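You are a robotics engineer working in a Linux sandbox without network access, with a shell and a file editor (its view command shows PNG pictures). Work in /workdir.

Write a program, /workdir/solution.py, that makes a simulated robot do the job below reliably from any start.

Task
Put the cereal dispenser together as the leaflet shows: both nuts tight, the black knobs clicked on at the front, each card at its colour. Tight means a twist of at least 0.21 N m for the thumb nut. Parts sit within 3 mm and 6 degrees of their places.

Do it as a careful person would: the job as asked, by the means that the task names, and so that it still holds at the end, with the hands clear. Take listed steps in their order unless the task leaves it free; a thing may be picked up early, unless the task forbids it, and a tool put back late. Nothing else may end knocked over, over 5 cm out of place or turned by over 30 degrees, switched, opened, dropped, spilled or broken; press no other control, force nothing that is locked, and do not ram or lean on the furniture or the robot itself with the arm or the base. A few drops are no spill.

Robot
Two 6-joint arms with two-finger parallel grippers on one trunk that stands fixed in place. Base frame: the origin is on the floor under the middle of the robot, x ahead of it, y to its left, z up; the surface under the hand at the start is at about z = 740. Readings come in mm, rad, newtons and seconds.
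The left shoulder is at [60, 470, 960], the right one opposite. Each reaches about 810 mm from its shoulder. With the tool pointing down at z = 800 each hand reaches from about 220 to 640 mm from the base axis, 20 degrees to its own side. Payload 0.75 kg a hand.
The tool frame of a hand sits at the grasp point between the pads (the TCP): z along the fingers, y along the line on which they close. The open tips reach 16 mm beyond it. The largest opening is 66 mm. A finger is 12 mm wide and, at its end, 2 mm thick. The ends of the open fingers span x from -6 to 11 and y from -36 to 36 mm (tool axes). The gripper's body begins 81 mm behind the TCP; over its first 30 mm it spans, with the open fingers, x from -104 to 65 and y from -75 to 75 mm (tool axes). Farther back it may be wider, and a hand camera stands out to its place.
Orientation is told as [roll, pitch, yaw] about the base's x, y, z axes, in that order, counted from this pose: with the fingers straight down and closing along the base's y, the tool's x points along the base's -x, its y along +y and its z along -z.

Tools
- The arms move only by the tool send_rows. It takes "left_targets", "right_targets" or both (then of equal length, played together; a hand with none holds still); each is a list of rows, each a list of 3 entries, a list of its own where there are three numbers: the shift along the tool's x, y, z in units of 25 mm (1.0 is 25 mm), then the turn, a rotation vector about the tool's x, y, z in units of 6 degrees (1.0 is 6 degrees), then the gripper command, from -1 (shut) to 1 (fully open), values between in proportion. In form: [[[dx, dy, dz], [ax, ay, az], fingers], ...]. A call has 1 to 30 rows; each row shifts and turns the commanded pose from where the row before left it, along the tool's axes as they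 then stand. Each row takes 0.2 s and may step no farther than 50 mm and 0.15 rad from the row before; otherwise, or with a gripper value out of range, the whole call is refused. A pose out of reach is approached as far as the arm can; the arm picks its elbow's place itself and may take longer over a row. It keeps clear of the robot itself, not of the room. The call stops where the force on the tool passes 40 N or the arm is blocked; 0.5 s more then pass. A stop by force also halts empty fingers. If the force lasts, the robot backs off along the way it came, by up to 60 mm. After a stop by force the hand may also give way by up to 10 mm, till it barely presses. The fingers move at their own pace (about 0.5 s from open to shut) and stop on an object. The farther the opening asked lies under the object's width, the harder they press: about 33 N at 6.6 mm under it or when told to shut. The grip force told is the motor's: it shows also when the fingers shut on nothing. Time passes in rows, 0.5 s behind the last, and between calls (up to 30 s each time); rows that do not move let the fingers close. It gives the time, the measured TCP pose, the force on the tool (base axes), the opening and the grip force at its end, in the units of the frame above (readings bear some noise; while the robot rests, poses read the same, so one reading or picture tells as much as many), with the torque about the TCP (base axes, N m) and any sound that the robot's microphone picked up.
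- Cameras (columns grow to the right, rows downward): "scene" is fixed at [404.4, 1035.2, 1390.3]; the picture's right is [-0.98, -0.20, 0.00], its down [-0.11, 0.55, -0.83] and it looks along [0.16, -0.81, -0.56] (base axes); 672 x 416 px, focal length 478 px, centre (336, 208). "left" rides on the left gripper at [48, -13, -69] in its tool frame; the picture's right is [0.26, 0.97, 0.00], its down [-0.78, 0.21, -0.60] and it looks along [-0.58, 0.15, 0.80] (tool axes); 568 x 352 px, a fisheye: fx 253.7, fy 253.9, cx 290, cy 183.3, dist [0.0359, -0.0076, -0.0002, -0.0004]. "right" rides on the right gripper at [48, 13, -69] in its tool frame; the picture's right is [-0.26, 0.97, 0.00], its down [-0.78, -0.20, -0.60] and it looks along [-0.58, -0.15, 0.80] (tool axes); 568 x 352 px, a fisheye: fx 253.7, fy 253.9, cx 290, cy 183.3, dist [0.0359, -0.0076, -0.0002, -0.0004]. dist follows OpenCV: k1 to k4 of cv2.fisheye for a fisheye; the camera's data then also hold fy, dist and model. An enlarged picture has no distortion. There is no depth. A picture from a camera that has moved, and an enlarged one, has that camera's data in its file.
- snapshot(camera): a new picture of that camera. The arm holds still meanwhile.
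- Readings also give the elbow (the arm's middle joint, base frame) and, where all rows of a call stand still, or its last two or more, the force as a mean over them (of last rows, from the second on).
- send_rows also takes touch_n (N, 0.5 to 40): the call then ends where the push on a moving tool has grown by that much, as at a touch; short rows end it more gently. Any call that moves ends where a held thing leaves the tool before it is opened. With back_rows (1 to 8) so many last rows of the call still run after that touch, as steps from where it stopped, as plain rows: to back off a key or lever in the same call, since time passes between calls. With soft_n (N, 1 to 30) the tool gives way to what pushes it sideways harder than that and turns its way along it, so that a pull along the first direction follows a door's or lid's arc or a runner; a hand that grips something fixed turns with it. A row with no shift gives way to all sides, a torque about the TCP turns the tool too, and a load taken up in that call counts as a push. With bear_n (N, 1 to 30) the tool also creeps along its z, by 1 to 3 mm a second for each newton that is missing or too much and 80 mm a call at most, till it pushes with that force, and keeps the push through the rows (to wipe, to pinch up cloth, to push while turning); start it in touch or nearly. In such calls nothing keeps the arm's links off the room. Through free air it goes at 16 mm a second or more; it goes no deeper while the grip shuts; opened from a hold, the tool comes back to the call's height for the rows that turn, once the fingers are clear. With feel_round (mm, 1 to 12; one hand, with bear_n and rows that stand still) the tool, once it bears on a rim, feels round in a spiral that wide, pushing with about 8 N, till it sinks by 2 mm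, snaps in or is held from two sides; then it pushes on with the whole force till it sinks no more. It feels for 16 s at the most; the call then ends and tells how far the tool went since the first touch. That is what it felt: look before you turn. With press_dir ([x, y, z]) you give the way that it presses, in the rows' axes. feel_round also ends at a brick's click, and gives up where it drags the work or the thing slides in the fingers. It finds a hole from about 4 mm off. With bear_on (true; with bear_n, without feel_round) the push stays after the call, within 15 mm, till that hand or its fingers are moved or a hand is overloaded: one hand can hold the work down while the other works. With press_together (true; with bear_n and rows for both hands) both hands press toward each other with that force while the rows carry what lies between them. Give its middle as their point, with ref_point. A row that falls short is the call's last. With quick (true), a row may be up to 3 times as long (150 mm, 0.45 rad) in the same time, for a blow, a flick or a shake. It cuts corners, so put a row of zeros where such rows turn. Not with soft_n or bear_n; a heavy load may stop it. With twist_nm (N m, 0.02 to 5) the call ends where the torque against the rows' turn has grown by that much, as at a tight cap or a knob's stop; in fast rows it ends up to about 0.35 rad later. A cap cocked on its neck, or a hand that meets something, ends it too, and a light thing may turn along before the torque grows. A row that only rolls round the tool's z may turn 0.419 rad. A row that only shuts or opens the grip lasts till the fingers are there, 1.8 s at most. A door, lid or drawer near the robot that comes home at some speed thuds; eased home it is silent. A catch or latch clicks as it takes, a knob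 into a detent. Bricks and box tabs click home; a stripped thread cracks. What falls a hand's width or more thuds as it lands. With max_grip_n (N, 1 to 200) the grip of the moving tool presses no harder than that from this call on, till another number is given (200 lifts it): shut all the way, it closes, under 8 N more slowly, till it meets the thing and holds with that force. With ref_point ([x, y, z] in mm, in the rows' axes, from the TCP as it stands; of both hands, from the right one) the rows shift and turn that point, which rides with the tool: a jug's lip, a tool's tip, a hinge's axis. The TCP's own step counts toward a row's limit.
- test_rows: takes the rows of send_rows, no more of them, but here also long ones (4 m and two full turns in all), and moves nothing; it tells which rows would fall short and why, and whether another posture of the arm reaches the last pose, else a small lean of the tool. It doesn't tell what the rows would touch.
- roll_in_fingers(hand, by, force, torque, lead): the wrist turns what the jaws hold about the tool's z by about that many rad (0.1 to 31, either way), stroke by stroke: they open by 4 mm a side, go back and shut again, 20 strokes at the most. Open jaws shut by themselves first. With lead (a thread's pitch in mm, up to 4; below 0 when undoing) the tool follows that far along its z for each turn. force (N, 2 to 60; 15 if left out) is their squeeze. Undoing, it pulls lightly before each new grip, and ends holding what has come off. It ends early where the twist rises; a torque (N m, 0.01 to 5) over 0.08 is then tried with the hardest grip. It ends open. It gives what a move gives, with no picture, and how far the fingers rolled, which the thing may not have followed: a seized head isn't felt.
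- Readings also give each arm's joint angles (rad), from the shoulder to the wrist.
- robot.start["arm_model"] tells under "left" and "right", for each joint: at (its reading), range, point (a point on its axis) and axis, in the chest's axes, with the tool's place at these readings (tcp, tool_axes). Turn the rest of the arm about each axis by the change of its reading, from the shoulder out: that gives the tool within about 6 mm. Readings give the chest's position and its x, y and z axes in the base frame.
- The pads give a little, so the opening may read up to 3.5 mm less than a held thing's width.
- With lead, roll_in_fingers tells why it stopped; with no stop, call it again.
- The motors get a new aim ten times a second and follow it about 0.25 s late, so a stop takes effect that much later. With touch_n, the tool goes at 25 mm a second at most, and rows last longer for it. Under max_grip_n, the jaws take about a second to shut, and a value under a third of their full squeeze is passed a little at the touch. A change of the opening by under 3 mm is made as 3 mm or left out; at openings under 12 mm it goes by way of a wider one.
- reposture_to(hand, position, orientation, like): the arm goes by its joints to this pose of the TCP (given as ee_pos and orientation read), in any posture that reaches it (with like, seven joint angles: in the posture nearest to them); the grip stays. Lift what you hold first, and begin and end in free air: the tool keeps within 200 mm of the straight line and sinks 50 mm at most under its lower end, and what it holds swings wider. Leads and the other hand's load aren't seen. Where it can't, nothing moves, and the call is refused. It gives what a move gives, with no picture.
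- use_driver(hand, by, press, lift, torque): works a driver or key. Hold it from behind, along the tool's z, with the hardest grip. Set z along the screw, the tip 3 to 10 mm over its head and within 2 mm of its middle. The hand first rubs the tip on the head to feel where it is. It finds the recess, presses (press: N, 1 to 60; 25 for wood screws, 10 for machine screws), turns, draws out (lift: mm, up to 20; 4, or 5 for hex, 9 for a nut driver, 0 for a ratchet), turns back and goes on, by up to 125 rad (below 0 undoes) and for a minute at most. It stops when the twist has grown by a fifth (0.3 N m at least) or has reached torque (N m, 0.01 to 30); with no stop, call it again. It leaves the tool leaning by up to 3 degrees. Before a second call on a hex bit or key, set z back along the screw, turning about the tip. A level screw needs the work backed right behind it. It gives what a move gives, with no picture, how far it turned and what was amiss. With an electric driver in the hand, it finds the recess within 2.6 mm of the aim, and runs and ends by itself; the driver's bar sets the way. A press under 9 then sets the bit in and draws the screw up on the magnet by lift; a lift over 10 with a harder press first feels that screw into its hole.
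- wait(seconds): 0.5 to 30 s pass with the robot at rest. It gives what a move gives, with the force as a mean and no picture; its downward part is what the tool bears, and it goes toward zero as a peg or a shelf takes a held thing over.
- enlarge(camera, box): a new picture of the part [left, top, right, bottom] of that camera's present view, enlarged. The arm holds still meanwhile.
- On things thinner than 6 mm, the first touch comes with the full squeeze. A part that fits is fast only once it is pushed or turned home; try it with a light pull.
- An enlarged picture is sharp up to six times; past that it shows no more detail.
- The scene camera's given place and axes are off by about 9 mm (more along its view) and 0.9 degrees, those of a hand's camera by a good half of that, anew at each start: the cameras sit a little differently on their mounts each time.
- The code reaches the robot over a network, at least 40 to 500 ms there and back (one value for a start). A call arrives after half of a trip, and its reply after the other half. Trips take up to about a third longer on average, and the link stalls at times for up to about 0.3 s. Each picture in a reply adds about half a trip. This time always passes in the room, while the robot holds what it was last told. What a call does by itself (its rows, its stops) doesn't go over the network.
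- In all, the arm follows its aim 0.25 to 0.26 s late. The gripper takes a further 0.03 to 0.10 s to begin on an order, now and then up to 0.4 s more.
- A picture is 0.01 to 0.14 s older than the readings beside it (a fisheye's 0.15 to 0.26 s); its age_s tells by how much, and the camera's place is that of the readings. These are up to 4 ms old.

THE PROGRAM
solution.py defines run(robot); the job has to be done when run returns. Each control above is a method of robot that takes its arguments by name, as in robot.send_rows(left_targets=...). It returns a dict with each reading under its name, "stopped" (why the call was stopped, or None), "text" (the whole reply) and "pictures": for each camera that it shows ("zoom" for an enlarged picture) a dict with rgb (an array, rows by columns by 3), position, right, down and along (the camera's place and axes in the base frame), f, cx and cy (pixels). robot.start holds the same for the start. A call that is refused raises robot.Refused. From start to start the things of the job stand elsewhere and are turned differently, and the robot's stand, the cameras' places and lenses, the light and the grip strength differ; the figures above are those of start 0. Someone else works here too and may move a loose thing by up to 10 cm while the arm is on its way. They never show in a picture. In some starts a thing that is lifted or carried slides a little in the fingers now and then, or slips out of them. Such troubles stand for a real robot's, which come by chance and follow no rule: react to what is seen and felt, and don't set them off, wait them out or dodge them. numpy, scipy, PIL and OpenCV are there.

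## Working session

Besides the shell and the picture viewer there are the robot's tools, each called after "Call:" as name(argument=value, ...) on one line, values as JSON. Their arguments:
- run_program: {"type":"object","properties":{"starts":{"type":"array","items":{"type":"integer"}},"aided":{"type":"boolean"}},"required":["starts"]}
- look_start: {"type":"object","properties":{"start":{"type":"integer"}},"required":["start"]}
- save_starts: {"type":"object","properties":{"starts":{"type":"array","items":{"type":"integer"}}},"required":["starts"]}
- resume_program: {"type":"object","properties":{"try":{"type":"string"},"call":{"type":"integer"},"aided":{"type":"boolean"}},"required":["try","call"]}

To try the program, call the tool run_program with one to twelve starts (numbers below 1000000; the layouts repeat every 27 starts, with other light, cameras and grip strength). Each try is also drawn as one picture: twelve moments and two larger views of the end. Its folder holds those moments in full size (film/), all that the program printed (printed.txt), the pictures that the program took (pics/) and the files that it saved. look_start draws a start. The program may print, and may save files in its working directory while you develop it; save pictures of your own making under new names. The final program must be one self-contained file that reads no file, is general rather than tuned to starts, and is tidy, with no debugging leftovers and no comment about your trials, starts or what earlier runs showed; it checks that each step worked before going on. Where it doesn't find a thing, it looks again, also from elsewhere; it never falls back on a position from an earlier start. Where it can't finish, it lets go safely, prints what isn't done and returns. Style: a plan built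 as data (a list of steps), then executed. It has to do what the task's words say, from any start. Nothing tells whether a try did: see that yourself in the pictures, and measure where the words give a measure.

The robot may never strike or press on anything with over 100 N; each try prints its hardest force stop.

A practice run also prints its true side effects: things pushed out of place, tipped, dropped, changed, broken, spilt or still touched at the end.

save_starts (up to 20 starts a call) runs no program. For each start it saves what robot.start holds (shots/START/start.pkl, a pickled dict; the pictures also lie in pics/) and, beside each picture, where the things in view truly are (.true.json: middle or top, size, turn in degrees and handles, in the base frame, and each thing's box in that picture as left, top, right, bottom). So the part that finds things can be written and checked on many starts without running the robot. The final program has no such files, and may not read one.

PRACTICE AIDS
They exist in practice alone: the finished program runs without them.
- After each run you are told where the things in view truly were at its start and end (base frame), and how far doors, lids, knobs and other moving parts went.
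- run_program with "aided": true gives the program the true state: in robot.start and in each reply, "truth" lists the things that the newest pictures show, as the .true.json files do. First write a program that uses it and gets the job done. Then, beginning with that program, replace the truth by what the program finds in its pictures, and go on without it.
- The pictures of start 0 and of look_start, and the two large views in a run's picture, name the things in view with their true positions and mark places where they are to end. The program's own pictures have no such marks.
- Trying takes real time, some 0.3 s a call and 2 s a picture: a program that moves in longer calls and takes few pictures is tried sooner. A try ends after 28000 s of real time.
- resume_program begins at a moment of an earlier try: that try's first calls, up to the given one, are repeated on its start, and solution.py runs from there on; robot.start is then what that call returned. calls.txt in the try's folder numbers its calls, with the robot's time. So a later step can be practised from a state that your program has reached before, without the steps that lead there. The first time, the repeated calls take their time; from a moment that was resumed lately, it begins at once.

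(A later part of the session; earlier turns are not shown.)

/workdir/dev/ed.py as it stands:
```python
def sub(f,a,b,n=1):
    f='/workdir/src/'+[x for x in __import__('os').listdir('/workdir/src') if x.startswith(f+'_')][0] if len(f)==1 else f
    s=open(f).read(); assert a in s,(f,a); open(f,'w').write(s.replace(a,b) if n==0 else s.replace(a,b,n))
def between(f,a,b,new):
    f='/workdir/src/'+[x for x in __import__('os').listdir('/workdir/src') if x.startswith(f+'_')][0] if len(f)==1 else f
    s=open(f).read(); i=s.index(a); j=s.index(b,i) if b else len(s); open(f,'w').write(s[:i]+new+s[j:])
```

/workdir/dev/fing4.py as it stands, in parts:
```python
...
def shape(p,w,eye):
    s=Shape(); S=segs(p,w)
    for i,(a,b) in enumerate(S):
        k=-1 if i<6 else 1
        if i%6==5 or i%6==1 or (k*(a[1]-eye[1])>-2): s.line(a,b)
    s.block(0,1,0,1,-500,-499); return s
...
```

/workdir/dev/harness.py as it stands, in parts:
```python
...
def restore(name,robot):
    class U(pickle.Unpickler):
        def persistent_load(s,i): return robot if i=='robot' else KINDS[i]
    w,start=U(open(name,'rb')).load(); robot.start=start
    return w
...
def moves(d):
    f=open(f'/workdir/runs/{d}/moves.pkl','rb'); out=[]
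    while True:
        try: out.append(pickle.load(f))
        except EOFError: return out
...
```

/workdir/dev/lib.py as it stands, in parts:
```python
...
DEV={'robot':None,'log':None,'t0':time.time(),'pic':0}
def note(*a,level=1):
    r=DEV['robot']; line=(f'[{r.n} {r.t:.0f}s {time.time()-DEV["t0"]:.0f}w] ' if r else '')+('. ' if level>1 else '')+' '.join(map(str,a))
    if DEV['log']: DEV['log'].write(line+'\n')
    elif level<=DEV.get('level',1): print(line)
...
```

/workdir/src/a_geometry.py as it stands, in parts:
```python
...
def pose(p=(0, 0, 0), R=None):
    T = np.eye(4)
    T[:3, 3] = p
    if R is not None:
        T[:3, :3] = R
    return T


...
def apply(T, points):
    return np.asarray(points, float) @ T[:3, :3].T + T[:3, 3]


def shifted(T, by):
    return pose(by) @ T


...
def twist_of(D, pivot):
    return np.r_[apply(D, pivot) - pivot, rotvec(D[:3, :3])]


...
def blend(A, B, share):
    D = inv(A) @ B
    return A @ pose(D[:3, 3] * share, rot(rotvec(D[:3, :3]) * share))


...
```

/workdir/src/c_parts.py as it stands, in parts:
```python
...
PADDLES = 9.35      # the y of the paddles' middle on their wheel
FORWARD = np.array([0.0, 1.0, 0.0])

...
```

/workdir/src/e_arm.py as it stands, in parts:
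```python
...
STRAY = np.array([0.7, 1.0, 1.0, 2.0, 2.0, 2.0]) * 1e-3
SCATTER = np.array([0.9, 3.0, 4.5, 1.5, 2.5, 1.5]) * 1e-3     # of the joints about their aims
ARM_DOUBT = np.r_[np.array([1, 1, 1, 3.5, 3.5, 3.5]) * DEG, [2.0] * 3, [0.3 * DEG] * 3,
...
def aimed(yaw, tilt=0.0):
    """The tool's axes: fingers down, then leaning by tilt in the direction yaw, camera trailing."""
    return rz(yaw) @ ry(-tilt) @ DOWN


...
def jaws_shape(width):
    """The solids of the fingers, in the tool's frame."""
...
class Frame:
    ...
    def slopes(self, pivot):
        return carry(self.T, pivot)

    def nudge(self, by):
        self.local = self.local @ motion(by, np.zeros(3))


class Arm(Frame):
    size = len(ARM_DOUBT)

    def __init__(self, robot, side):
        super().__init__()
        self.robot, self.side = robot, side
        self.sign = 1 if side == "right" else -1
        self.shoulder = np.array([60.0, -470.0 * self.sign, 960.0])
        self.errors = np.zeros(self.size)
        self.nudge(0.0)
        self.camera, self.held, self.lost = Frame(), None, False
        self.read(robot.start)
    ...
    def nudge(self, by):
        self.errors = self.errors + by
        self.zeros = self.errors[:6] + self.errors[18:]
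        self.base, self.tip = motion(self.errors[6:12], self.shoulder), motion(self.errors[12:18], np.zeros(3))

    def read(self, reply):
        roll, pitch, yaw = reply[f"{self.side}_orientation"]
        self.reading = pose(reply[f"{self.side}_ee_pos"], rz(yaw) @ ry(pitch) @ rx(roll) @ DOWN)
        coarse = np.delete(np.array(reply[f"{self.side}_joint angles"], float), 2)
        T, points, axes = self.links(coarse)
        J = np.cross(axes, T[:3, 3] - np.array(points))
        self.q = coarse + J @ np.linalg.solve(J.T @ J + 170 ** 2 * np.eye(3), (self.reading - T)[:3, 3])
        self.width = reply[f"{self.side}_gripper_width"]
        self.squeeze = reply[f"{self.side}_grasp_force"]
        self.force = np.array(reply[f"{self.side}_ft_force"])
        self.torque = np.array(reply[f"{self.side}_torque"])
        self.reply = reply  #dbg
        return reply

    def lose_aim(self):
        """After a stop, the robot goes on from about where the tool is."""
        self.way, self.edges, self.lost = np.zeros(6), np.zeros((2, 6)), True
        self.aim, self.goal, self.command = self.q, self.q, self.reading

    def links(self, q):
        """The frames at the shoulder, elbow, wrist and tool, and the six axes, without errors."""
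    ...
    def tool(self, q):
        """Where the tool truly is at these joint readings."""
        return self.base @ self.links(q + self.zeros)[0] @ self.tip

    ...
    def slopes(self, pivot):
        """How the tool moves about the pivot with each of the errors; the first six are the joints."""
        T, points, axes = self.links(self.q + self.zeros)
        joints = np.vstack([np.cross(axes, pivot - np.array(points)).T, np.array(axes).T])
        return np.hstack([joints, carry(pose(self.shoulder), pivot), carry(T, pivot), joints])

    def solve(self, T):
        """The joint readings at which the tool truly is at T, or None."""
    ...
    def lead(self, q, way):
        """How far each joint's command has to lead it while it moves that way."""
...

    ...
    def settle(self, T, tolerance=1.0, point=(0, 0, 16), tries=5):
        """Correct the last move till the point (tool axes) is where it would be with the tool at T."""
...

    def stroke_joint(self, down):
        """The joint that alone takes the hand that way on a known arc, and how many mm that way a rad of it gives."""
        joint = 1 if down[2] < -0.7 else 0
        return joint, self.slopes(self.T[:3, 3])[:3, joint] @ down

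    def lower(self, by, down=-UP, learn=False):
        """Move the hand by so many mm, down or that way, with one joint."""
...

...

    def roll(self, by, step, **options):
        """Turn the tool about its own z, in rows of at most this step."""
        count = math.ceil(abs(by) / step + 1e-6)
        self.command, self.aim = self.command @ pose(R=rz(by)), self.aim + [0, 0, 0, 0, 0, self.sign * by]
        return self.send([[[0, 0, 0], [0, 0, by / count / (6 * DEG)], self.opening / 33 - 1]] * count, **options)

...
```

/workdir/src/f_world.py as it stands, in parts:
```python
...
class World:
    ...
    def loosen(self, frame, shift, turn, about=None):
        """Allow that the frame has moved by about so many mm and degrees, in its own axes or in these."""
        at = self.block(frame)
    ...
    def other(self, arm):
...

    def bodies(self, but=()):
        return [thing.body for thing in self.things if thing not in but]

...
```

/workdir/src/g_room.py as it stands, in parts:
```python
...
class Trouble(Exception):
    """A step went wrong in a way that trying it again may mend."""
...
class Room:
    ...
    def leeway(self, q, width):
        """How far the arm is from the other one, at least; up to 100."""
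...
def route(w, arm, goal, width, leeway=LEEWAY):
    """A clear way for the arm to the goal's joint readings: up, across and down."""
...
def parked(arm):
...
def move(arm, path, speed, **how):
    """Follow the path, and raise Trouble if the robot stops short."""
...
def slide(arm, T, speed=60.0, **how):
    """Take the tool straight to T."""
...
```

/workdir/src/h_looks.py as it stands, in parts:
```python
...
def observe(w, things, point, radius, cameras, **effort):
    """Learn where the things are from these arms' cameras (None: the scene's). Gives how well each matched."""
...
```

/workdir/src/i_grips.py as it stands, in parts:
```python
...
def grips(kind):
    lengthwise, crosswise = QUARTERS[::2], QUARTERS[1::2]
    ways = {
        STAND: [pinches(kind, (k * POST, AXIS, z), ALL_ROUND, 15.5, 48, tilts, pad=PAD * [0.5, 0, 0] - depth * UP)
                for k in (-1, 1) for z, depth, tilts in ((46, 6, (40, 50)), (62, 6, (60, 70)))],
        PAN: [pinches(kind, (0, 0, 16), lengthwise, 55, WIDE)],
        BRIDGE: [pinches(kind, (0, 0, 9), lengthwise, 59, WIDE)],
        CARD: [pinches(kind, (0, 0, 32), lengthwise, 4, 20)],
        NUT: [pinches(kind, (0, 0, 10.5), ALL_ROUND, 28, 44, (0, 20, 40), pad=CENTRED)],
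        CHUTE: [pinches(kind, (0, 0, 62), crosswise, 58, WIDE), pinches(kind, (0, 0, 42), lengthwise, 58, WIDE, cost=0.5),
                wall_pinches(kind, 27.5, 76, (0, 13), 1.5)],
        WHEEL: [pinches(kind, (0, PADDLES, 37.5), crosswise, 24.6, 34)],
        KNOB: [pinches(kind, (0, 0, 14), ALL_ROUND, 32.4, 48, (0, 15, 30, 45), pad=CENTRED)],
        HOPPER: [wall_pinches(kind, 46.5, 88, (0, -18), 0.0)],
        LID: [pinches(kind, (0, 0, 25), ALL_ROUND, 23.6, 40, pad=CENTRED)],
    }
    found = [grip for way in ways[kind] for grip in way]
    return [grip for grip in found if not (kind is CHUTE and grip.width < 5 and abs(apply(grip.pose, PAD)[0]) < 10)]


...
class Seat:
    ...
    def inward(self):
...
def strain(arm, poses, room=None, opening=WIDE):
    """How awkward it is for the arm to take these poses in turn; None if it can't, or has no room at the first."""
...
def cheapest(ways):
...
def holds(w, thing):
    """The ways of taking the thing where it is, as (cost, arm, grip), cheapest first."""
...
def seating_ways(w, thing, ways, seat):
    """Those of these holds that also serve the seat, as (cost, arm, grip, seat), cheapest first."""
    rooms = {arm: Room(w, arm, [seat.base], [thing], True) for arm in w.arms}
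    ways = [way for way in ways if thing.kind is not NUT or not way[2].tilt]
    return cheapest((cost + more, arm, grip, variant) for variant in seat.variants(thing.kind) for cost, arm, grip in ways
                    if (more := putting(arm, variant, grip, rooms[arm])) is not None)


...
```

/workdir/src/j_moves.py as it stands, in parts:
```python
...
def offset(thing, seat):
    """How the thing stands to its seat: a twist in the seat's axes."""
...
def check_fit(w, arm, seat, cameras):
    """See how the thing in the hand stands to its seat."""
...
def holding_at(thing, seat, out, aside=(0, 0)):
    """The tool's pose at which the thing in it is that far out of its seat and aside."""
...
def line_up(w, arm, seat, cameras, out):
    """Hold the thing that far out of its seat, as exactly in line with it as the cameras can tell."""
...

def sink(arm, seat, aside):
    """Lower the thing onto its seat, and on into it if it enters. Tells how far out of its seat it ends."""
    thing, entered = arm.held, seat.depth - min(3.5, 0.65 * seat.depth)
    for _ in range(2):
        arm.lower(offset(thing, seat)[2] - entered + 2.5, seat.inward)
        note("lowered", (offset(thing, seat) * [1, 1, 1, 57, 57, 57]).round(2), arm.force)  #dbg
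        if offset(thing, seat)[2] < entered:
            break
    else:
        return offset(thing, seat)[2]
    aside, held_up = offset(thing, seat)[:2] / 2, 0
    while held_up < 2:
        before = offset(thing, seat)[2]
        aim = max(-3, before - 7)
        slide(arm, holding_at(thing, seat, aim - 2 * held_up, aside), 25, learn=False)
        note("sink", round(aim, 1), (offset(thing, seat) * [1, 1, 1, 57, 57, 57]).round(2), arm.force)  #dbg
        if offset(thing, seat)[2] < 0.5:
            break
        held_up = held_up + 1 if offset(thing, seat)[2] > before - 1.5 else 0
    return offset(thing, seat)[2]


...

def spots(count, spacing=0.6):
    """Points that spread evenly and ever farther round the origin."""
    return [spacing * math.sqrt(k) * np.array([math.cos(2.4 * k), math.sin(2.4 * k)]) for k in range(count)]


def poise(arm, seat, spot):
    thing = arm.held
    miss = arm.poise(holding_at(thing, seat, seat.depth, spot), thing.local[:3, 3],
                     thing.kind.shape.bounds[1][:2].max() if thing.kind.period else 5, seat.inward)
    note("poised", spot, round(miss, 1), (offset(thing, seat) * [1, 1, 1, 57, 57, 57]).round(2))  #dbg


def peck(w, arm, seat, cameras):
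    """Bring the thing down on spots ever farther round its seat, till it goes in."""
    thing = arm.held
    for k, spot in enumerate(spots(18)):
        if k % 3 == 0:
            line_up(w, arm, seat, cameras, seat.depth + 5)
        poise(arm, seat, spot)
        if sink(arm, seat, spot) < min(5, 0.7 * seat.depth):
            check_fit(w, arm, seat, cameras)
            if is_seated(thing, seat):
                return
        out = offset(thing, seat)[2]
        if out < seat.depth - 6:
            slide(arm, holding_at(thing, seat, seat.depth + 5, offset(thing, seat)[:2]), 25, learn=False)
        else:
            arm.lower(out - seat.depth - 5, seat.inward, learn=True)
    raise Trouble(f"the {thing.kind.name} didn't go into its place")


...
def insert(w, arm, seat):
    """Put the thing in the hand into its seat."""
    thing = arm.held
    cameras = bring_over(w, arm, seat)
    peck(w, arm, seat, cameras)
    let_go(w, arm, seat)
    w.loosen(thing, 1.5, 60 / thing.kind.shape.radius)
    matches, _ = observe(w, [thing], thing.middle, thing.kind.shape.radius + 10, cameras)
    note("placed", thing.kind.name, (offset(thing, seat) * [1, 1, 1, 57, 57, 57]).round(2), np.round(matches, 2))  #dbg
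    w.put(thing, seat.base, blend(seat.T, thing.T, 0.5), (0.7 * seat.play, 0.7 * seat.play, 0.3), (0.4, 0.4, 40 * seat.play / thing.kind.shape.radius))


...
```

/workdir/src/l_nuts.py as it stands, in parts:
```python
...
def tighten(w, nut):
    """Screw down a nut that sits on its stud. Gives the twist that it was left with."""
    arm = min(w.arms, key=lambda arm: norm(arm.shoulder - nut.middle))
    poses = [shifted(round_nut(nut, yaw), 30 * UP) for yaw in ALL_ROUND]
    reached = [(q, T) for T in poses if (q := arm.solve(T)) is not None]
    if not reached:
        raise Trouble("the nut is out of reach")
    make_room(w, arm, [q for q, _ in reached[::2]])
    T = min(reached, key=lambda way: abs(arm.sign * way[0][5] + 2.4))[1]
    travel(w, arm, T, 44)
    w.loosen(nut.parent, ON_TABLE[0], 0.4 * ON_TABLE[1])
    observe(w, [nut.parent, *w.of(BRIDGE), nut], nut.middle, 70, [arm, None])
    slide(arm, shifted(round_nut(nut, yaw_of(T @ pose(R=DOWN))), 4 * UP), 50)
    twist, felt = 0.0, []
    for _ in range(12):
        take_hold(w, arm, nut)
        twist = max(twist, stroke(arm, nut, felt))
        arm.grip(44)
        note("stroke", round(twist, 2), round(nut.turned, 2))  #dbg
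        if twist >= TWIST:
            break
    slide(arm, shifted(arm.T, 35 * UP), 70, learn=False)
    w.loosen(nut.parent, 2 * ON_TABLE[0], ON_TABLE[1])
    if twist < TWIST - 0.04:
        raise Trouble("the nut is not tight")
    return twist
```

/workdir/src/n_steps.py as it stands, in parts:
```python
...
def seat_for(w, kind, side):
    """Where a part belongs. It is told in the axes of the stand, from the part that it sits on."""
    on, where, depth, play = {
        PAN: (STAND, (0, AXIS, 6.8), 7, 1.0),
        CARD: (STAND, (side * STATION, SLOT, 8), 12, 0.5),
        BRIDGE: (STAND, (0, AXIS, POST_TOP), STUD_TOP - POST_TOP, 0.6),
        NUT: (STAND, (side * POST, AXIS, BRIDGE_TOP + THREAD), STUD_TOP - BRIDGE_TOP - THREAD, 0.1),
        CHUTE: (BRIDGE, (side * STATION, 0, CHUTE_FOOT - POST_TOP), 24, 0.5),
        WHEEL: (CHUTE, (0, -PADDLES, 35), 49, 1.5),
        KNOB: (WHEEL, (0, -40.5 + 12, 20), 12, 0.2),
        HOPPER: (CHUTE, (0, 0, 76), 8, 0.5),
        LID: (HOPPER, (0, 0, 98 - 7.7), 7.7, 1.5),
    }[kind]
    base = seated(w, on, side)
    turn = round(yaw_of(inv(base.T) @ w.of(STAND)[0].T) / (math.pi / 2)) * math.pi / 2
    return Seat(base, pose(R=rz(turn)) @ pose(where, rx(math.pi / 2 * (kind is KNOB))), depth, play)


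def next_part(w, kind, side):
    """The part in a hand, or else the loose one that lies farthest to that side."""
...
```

View /tmp/a.png

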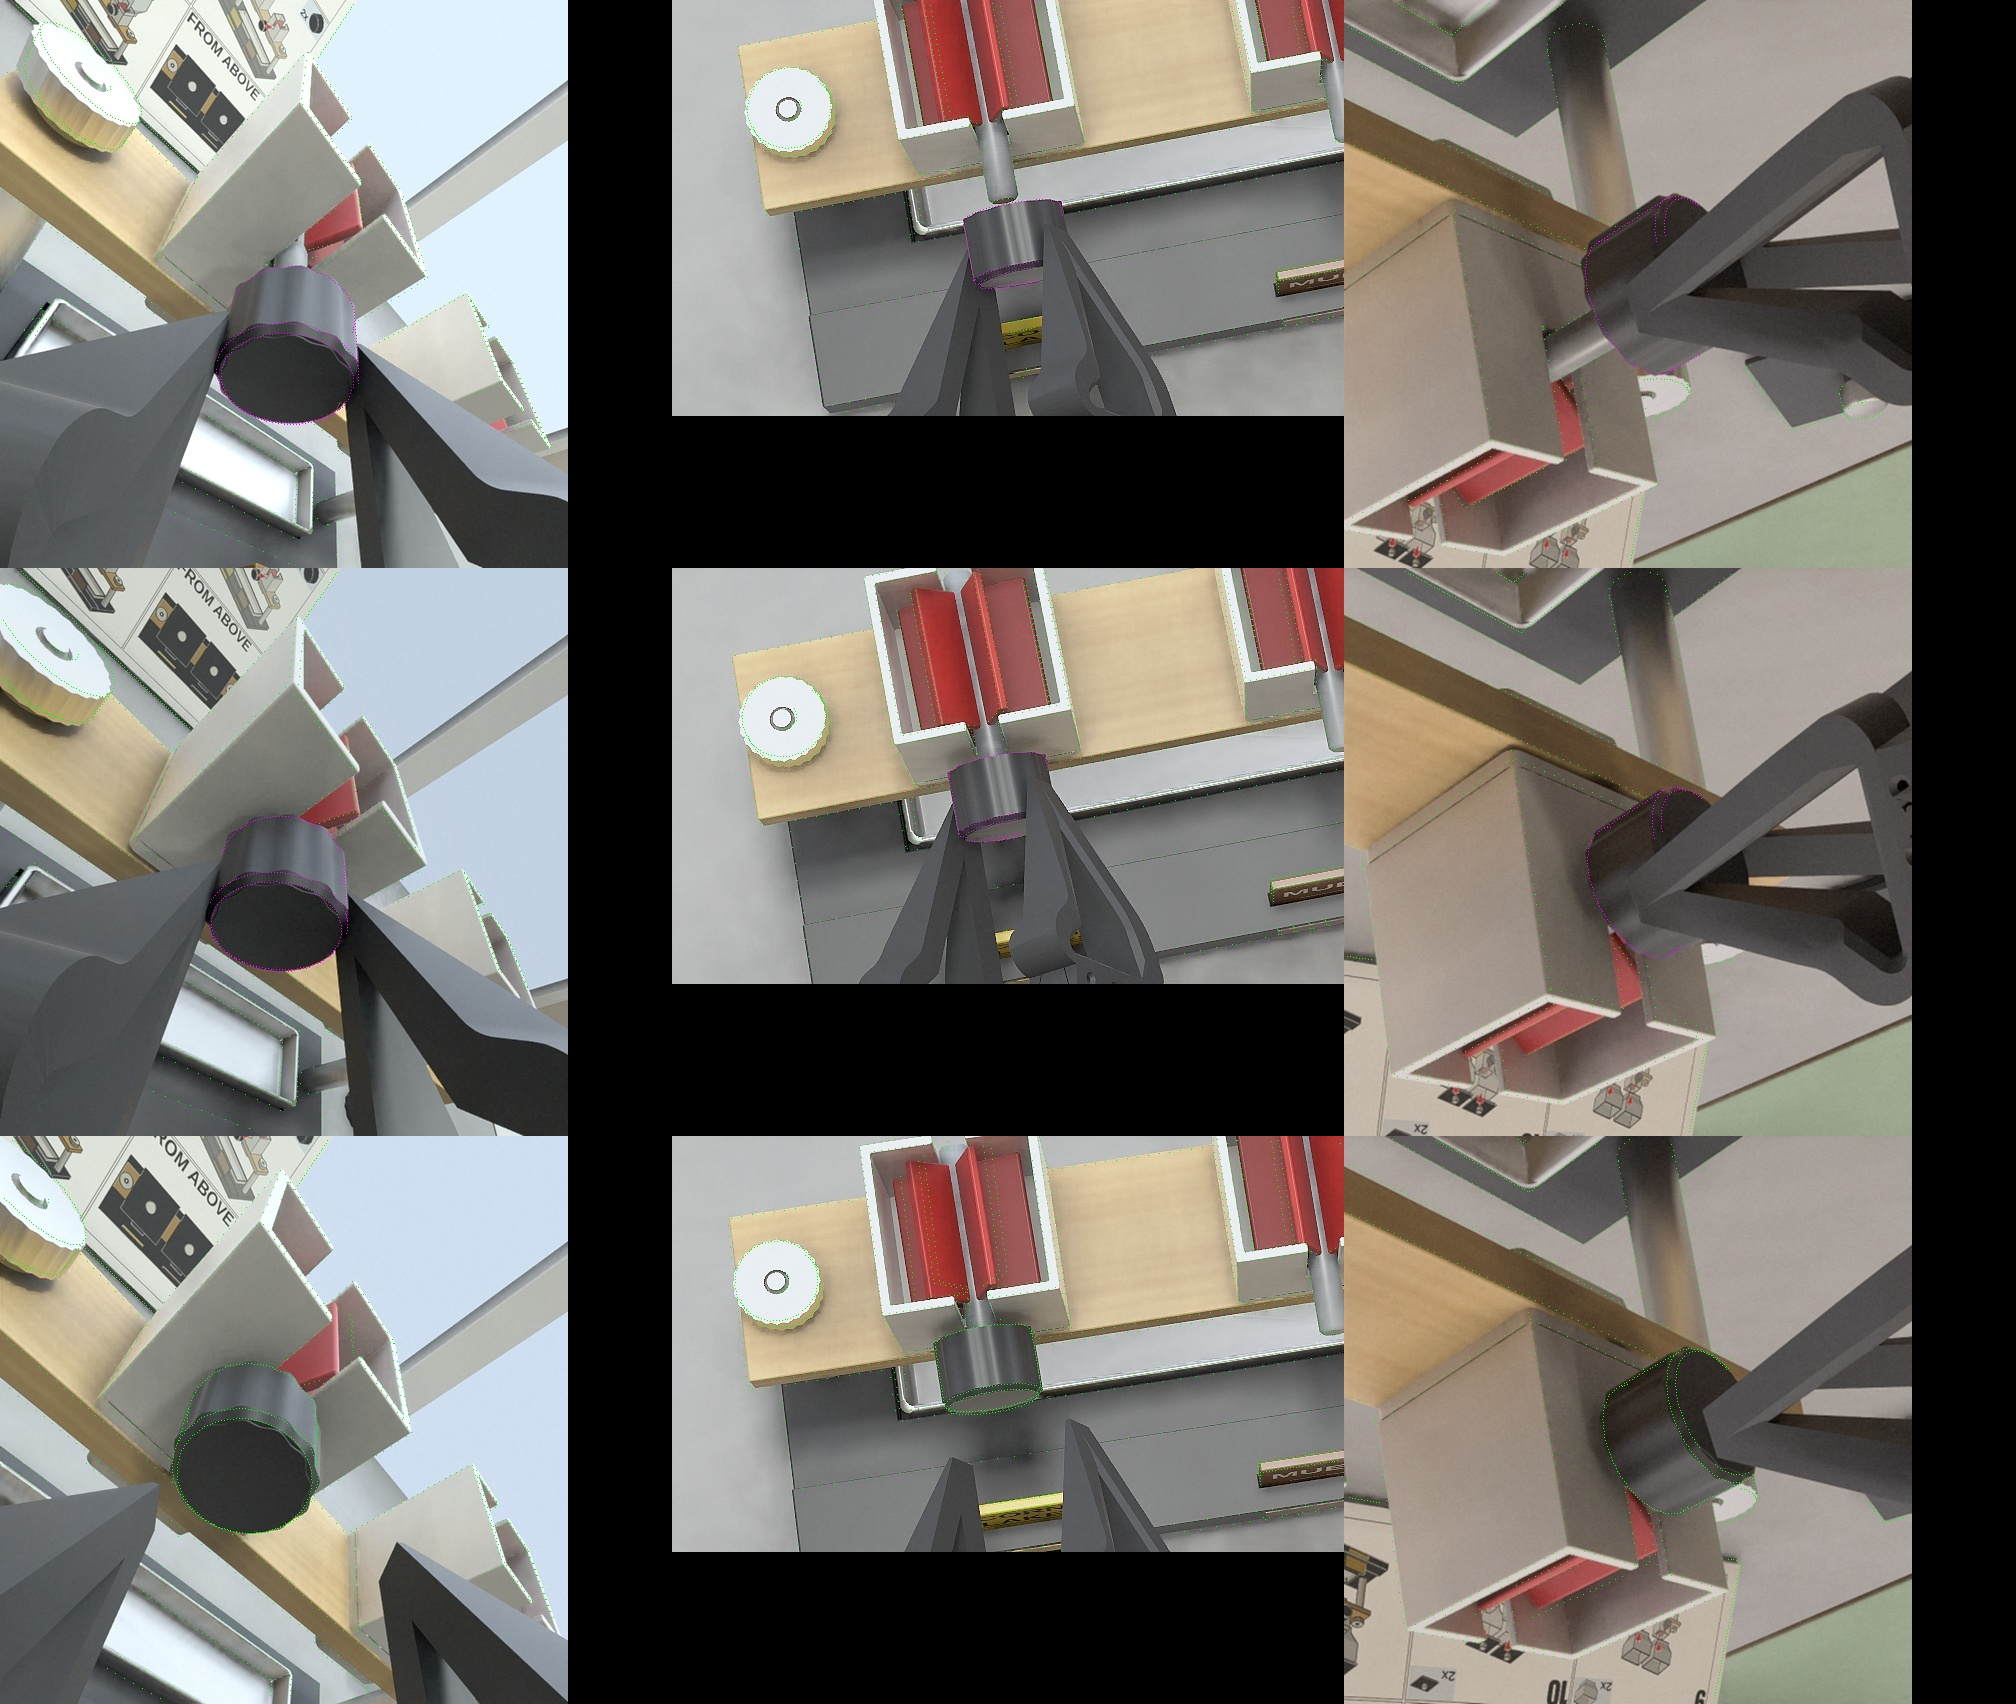

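```bash
cd /workdir && cat > /tmp/t.py <<'EOF'
import sys; sys.path.insert(0,'/workdir/dev')
from harness import *
class R: pass
for d in ('026_start36','026_start38','026_start30','026_start33'):
  w=restore(glob.glob(f'/workdir/runs/{d}/state_1_*')[0],R())
  M=moves(d)
  for arm in w.arms:
    arm.nudge(-arm.errors); X=[];Y=[];O=[]
    for m in M:
        if m['side']!=arm.side or m['stopped'] or m['rows']>=30: continue
        arm.q=m['q']; J=arm.slopes(arm.T[:3,3])[:,:6]
        tau=-J.T@np.r_[m['force']/1000,m['torque']]
        X.append(m['aim']-m['q']); Y.append(tau); L=arm.links(m['q']); O.append([norm((L[1][3]-arm.shoulder)[:2]),norm((L[1][3]-L[1][2])[:2]),L[0][2,2]])
    X,Y,O=map(np.array,(X,Y,O)); out=[]
    for j in range(6):
        A=np.c_[X[:,j],np.ones(len(X))] if j not in (1,2) else np.c_[X[:,j],np.ones(len(X)),O[:,j-1]/1000]
        wt=np.ones(len(X))
        for it in range(10):
            c=np.linalg.lstsq(A*wt[:,None],Y[:,j]*wt,rcond=None)[0]; r=Y[:,j]-A@c; s=1.5*np.median(abs(r)); wt=1/np.sqrt(1+(r/s/2)**2)
        out.append(f'{c.round(2)}~{s:.2f}')
    print(d,arm.side,*out)
EOF
python3 /tmp/t.py | sed -E 's/ +/ /g'
```

```text
026_start36 left [6.34 0.05]~0.40 [49.37 0.74 -1.25]~2.01 [204.65 1.22 -6.04]~3.25 [3.06 0.04]~0.16 [61.17 -0.25]~2.07 [ 1.27 -0.01]~0.03
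026_start36 right [58.61 0.03]~0.42 [79.18 -0.9 3.47]~1.69 [160.4 0.78 -9.49]~2.56 [ 6.57 -0.03]~0.18 [77.62 0.54]~1.71 [ 2.18 -0.02]~0.04
026_start38 left [31.26 -0.14]~0.49 [41.31 0.63 -0.45]~2.23 [208.54 -0.18 1.54]~3.12 [3.36 0.04]~0.16 [109.28 0.33]~2.26 [ 1.63 -0.02]~0.05
026_start38 right [42.01 -0.12]~0.40 [85.3 1.67 -1.3 ]~1.57 [155.58 0.14 -4.22]~2.52 [ 1.44 -0.01]~0.18 [64.44 -0.16]~1.80 [0.34 0.01]~0.04
026_start30 left [29.9 -0.04]~0.42 [68.76 -0.05 3.94]~1.96 [105.86 1.43 -6.91]~3.15 [-0.02 0.01]~0.17 [66.29 0.2 ]~1.92 [ 1.34 -0. ]~0.05
026_start30 right [15.04 0.21]~0.47 [72.51 2.97 -4.41]~1.62 [160.88 -2.16 16.77]~2.35 [1.94 0.03]~0.17 [4.59 0.04]~1.89 [0.08 0. ]~0.04
026_start33 left [42.8 -0.06]~0.41 [80.1 0.06 1.23]~1.31 [181.71 -2.87 11.25]~2.13 [5.28 0.04]~0.13 [96.74 -0.14]~1.70 [ 1.1 -0.01]~0.04
026_start33 right [110.6 0.23]~0.55 [77.72 -0.31 2.07]~1.58 [192.68 2.21 -19.17]~2.24 [ 4.77 -0.01]~0.17 [119.81 0.71]~1.75 [0.72 0.01]~0.05
```

```bash
cd /workdir && cat > /tmp/t.py <<'EOF'
import sys; sys.path.insert(0,'/workdir/dev')
from harness import *
class R: pass
for d in ('026_start36','026_start38','026_start30'):
  w=restore(glob.glob(f'/workdir/runs/{d}/state_1_*')[0],R())
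  M=moves(d)
  for arm in w.arms:
   for mode in ('pos','six'):
    arm.nudge(-arm.errors); A=[];Y=[]
    for m in M:
        if m['side']!=arm.side or m['stopped'] or m['rows']>=30: continue
        arm.q=m['q']; J=arm.slopes(arm.T[:3,3])[:,:6]; J[:3]/=1000
        G=np.linalg.pinv(J[:3].T) if mode=='pos' else np.linalg.inv(J.T)[:3]
        L=arm.links(m['q']); e=m['aim']-m['q']; o=norm((L[1][3]-arm.shoulder)[:2])/1000; o2=norm((L[1][3]-L[1][2])[:2])/1000
        A.append(-np.c_[G*e,G[:,1],G[:,1]*o,G[:,2],G[:,2]*o2,G[:,4]]); Y.append(m['force'])
    A=np.vstack(A);Y=np.concatenate(Y); wt=np.ones(len(Y))
    for it in range(10):
        c=np.linalg.lstsq(A*wt[:,None],Y*wt,rcond=None)[0]; r=Y-A@c; s=1.5*np.median(abs(r)); wt=1/np.sqrt(1+(r/s/2)**2)
    print(d,arm.side,mode,c.round(1),round(s,2),round(Y.std(),1))
EOF
python3 /tmp/t.py | sed -E 's/ +/ /g'
```

```text
026_start36 left pos [ 24.7 127.6 450.9 42.1 346.2 0. -0.8 -0.5 -1.7 14.1 -3.5] 5.11 7.6
026_start36 left six [ 18.8 109.1 94.6 4.4 -110. -7.2 -3.3 8.6 0.4 -1.1 0.1] 4.3 7.6
026_start36 right pos [ 58.2 115.1 291.2 81.2 212.9 -0. -2.1 5.1 1. -10.6 0.1] 3.95 6.9
026_start36 right six [ 85.8 101.7 79.2 -27.1 -35.6 -9.3 -2.3 6.8 0.9 -6.4 -0.4] 4.08 6.9
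026_start38 left pos [120.7 118.6 359.3 129.1 263.6 -0. -1.3 2.4 -4.6 23.9 -1.5] 5.2 8.5
026_start38 left six [ 27.1 112.5 136.6 -13. -160.9 -12. -2.6 6.9 0.8 -2.4 -0.4] 4.15 8.5
026_start38 right pos [ 77.6 128.3 238. 28.2 200.3 -0. 1.3 -0.6 -1.8 7.9 -2. ] 3.95 7.1
026_start38 right six [ 52.9 105.1 86.2 -15. -83.4 -3.7 -2.8 9. -1.9 5.3 -0.1] 4.38 7.1
026_start30 left pos [ 94.2 113.6 214.5 126.6 237.7 0. 0.7 2.6 0.9 0.8 -1.3] 4.71 7.5
026_start30 left six [ 45.2 102.3 1.6 20.3 39.1 -11.4 -1.4 7.5 1.9 -9.2 -0.5] 5.42 7.5
026_start30 right pos [-16.4 109.9 264.4 12.6 192.2 -0. 1.4 -0.9 -2.8 25.5 -1. ] 3.96 6.5
026_start30 right six [ 3.4 92.3 87.5 -6.3 -38.8 1.7 2.8 -3.8 -0.7 8.1 0.2] 4.17 6.5
```

```bash
cd /workdir/dev && grep -h "SOUND" ../runs/02[0-6]*/log.txt | cut -c1-200 | head -5; cat > /tmp/p4.py <<'EOF'
import sys; sys.path.insert(0,'/workdir/dev')
from ed import *
between('e','    def stroke_joint(self','    def roll(self','''    def lower(self, by, learn=False):
        """Lower the hand by its shoulder joint alone, which keeps it on a known arc."""
        return self.jog(np.eye(6)[1] * by / norm((self.T[:3, 3] - self.shoulder)[:2]), learn)

    def poise(self, T, point, radius, tolerance=0.45, tries=6):
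        """Trim the joints till lowering by a few mm would take the point (tool axes) to where it is at T."""
        weights = np.array([1, 1, 1, 30, 30, radius])
        choices = [np.array(c) for c in itertools.product((0, 1), (1,), *[(0, 1)] * 4)]
        for left in range(tries, -1, -1):
            pivot = apply(self.T, point)
            J, miss = weights[:, None] * self.slopes(pivot)[:, :6], weights * twist_of(T @ inv(self.T), pivot)
            options = [np.linalg.lstsq(J * c, miss, rcond=1e-9)[0] * c for c in choices]
            misses = norm(options @ J.T - miss, axis=1)
            steps = options[np.argmin(np.hypot(misses, 0.4 * norm(choices * SCATTER * norm(J[:2], axis=0), axis=1)))]
            steps = options[0] if misses[0] < tolerance or not left else steps
            height = -steps[1] * J[2, 1]
            steps[1] = 0 if 2 < height < 8 else (height - 4.5) / -J[2, 1]
            note("poise", round(misses[0], 2), round(height, 1), (1000 * steps).round(), level=2)  #dbg
            if not left or not steps.any() or self.jog(steps):
                return misses[0]

''')
sub('e','SCATTER = np.array([0.9, 3.0, 4.5,','SCATTER = np.array([0.9, 0.0, 4.5,')
sub('j','arm.lower(offset(thing, seat)[2] - entered + 2.5, seat.inward)','arm.lower(offset(thing, seat)[2] - entered + 2.5)')
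sub('j','''if thing.kind.period else 5, seat.inward)''','''if thing.kind.period else 5)''')
sub('j','arm.lower(out - seat.depth - 5, seat.inward, learn=True)','arm.lower(out - seat.depth - 5, learn=True)')
sub('e','''        self.reply = reply  #dbg
''','''        self.clicks += "click" in reply["text"]
        self.reply = reply  #dbg
''')
sub('e','''    size = len(ARM_DOUBT)
''','''    size = len(ARM_DOUBT)
    clicks = 0      # how many have been heard in its moves
''')
sub('n','''        KNOB: (WHEEL, (0, -40.5 + 12, 20), 12, 0.2),''','''        KNOB: (CHUTE, (0, -PADDLES - 38.5 + SOCKET, 55), SOCKET + 2, 0.5),''')
sub('c','''FORWARD = ''','''SOCKET = 14.5       # how far a knob slips onto its shaft before it has to be pressed
FORWARD = ''')
sub('i','''    ways = [way for way in ways if thing.kind is not NUT or not way[2].tilt]
''','''    ways = [way for way in ways if thing.kind is not NUT or not way[2].tilt]
    if thing.kind is KNOB:      # the nearer hand has to hold against it from behind
        ways = [way for way in ways if way[1] is not w.nearer(seat.T[:3, 3])]
''')
sub('f','''    def bodies(self, but=()):''','''    def nearer(self, point):
        return min(self.arms, key=lambda arm: norm(arm.shoulder - point))

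    def bodies(self, but=()):''')
sub('l','min(w.arms, key=lambda arm: norm(arm.shoulder - nut.middle))','w.nearer(nut.middle)')
sub('i','ALL_ROUND, 32.4, 48, (0, 15, 30, 45), pad=CENTRED)','ALL_ROUND, 32.4, 48, (0, 15, 30), pad=CENTRED)')
EOF
python3 /tmp/p4.py; cat > ../src/m_knobs.py <<'EOF'
# ------------------------------------------------------------------------------------------------
# Clicking a knob on: one hand slips it onto the shaft, the other holds against the shaft's far end.
# ------------------------------------------------------------------------------------------------

STIFFNESS = np.array([160, 600, 450, 150, 200, 60]) * 1e3       # of the joints, in N mm per rad
SHAFT = 81.0


def slip_on(w, arm, seat, cameras):
    """Bring the knob up to spots ever farther round the shaft's end, till it slips on."""
    knob = arm.held
    for k, spot in enumerate(spots(15, 0.7)):
        if k % 3 == 0:
            line_up(w, arm, seat, cameras, seat.depth + 9)
        T = holding_at(knob, seat, seat.depth + 3, spot)
        slide(arm, T, 25)
        arm.settle(T, 0.6, knob.local[:3, 3], 3)
        note("before", spot, (offset(knob, seat) * [1, 1, 1, 57, 57, 57]).round(2))  #dbg
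        if push_in(arm, seat, spot) < 5 and is_seated(knob, seat, check_fit(w, arm, seat, cameras)):
            return
        slide(arm, holding_at(knob, seat, seat.depth + 9, offset(knob, seat)[:2]), 40, learn=False)
    raise Trouble("the knob didn't go onto its shaft")


def propping(w, arm, seat):
    """The easiest pose of the tool at which the shut fingers meet the far end of the knob's shaft."""
    room, end = Room(w, arm), seat.out(SOCKET - SHAFT)[:3, 3]
    corners, ways = np.vstack(jaws_shape(0).hulls), []
    for swing, tilt, roll in itertools.product((25, 40, 55, 70), (80, 65, 50, 35), ALL_ROUND[::2]):
        R = aimed(math.atan2(*seat.inward[1::-1]) + arm.sign * (90 + swing) * DEG, tilt * DEG) @ rz(roll)
        first = corners[np.argmin(corners @ R.T @ seat.inward)]
        T = pose(end - R @ first, R)
        cost = first[2] > 15 and strain(arm, [shifted(T, back * seat.inward) for back in (12, 0, 25)], room, 0)
        if cost and room.leeway(arm.solve(T), 0) > 35:
            ways.append((cost + 2 * (1 + R[:, 2] @ seat.inward), T))
    if not ways:
        raise Trouble("no hand gets behind the wheel")
    return cheapest(ways)[0][1]


def prop(w, arm, seat):
    """Set the shut fingers against the far end of the shaft."""
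    local = inv(seat.T) @ propping(w, arm, seat)
    over = arm.solve(seat.out(-25) @ local)
    move(arm, route(w, arm, over, WIDE, 30), 220, opening=0)
    observe(w, [*w.of(STAND), seat.base], seat.base.middle, 70, [arm, None])
    slide(arm, seat.out(-8) @ local, 40)
    arm.settle(seat.out(-8) @ local, 1.0, tries=2)
    slide(arm, seat.out(1) @ local, 25, learn=False)


def press_together(w, pushes):
    """Press with both hands, each its own way, harder and harder till a click is heard."""
    starts, heard = {arm: (arm.q, arm.aim) for arm in pushes}, sum(arm.clicks for arm in pushes)
    yielding = {arm: arm.slopes(apply(arm.T, PAD))[:3, :6].T @ way / STIFFNESS for arm, way in pushes.items()}
    aims = {arm: arm.q + arm.lead(arm.q, np.zeros(6)) for arm in pushes}

    def send(count):
        rows = {f"{arm.side}_targets": arm.rows(np.linspace(arm.aim, aims[arm], count + 1)[1:], arm.opening) for arm in pushes}
        reply = w.robot.send_rows(**rows)
        for arm in pushes:
            arm.read(reply)
            if reply["stopped"]:
                arm.lose_aim()
        return reply["stopped"]

    for _ in range(14):
        for arm in pushes:
            aims[arm] = aims[arm] + 3 * yielding[arm] + 0.6 * (starts[arm][0] - arm.q) * (np.arange(6) > 0)
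        stopped = send(2)
        note("press", *[f"{arm.side} dq {(1000 * (arm.q - starts[arm][0])).round()} aim {(1000 * (arm.aim - arm.q)).round()} dx {(arm.T - arm.tool(starts[arm][0]))[:3, 3].round(1)} F {arm.force}" for arm in pushes])  #dbg
        if DEV.get('each'): DEV['each']()  #dbg
        clicked = sum(arm.clicks for arm in pushes) > heard
        if stopped or clicked or max(norm(arm.force) for arm in pushes) > 35:
            break
    aims = {arm: arm.q + arm.lead(arm.q, np.zeros(6)) for arm in pushes}
    send(6)
    for arm in pushes:
        arm.way, arm.goal = np.zeros(6), arm.q
    return clicked
EOF
cat > /tmp/p5.py <<'EOF'
import sys; sys.path.insert(0,'/workdir/dev')
from ed import *
between('j','def sink(','def spots(','''def sink(arm, seat):
    """Lower the thing onto its seat, and on into it if it enters. Tells how far out of its seat it ends."""
    thing, entered = arm.held, seat.depth - min(3.5, 0.65 * seat.depth)
    for _ in range(2):
        arm.lower(offset(thing, seat)[2] - entered + 2.5)
        note("lowered", (offset(thing, seat) * [1, 1, 1, 57, 57, 57]).round(2), arm.force)  #dbg
        if offset(thing, seat)[2] < entered:
            return push_in(arm, seat, offset(thing, seat)[:2] / 2)
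    return offset(thing, seat)[2]


def push_in(arm, seat, aside):
    """Move the thing straight into its seat, bit by bit, while it goes. Tells how far out of its seat it ends."""
    thing, held_up = arm.held, 0
    while held_up < 2:
        before = offset(thing, seat)[2]
        aim = max(-3, before - 7)
        slide(arm, holding_at(thing, seat, aim - 2 * held_up, aside), 25, learn=False)
        note("sink", round(aim, 1), (offset(thing, seat) * [1, 1, 1, 57, 57, 57]).round(2), arm.force)  #dbg
        if offset(thing, seat)[2] < 0.5:
            break
        held_up = held_up + 1 if offset(thing, seat)[2] > before - 1.5 else 0
    return offset(thing, seat)[2]


def is_seated(seat, miss):
    return miss[2] < min(3.0, 0.5 * seat.depth) and norm(miss[:2]) < 3.5 and norm(miss[3:5]) < 3.5 * DEG


''')
sub('j','''        if sink(arm, seat, spot) < min(5, 0.7 * seat.depth):
            check_fit(w, arm, seat, cameras)
            if is_seated(thing, seat):
                return
''','''        if sink(arm, seat) < min(5, 0.7 * seat.depth) and is_seated(seat, check_fit(w, arm, seat, cameras)):
            return
''')
sub('m','is_seated(knob, seat, check_fit','is_seated(seat, check_fit')
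sub('j','''    w.loosen(thing, 1.5, 60 / thing.kind.shape.radius)
    matches, _''','''    w.loosen(thing, 1.5, 60 / thing.kind.shape.radius)
    if thing.kind is WHEEL:
        w.loosen(thing, 0, 15 * FORWARD, thing.T @ pose((0, 0, 20)))
    matches, _''')
sub('j','''w.put(thing, seat.base, blend(seat.T, thing.T, 0.5), ''','''w.put(thing, seat.base, blend(seat.T, thing.T, 1.0 if thing.kind is WHEEL else 0.5), ''')
EOF
python3 /tmp/p5.py; cat > /tmp/t.py <<'EOF'
import sys; sys.path.insert(0,'/workdir/dev')
from harness import *
class R: pass
r=R(); w=restore(glob.glob('/workdir/runs/027_start36/state_14_*')[0],r)
for side in (LEFT,RIGHT):
    seat=seat_for(w,KNOB,side); arm=w.nearer(seat.T[:3,3]); o=w.other(arm)
    knob=next_part(w,KNOB,-side); S=seating_ways(w,knob,holds(w,knob)[:120],seat); print(len(S),[(round(c,1),a.side,g.tilt) for c,a,g,v in S[:5]])
    c,a,g,v=S[0]; o.q=o.solve(v.T@g.pose); o.width=31; arm.q=arm.solve(parked(arm))
    T=propping(w,arm,v); print(T[:3].round(2),arm.solve(T)); p=route(w,arm,arm.solve(shifted(T,25*v.inward)),WIDE,30); print(p and len(p))
EOF
python3 /tmp/t.py
```

```text
6 [(0.5, 'right', 15), (0.7, 'right', 15), (0.9, 'right', 15), (1.9, 'right', 30), (2.1, 'right', 30)]
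[[ -0.9    0.18  -0.39 495.21]
 [  0.43   0.38  -0.82  67.27]
 [  0.    -0.91  -0.42 893.02]] [ 0.44  0.99  0.9   1.15  1.47 -0.33]
1
28 [(0.6, 'left', 15), (0.8, 'left', 15), (1.0, 'left', 15), (1.0, 'left', 15), (1.2, 'left', 15)]
[[ -0.88   0.3   -0.38 493.89]
 [ -0.17   0.54   0.82 -70.59]
 [  0.45   0.78  -0.42 892.86]] [0.44 0.95 0.99 1.14 1.42 0.11]
1
```

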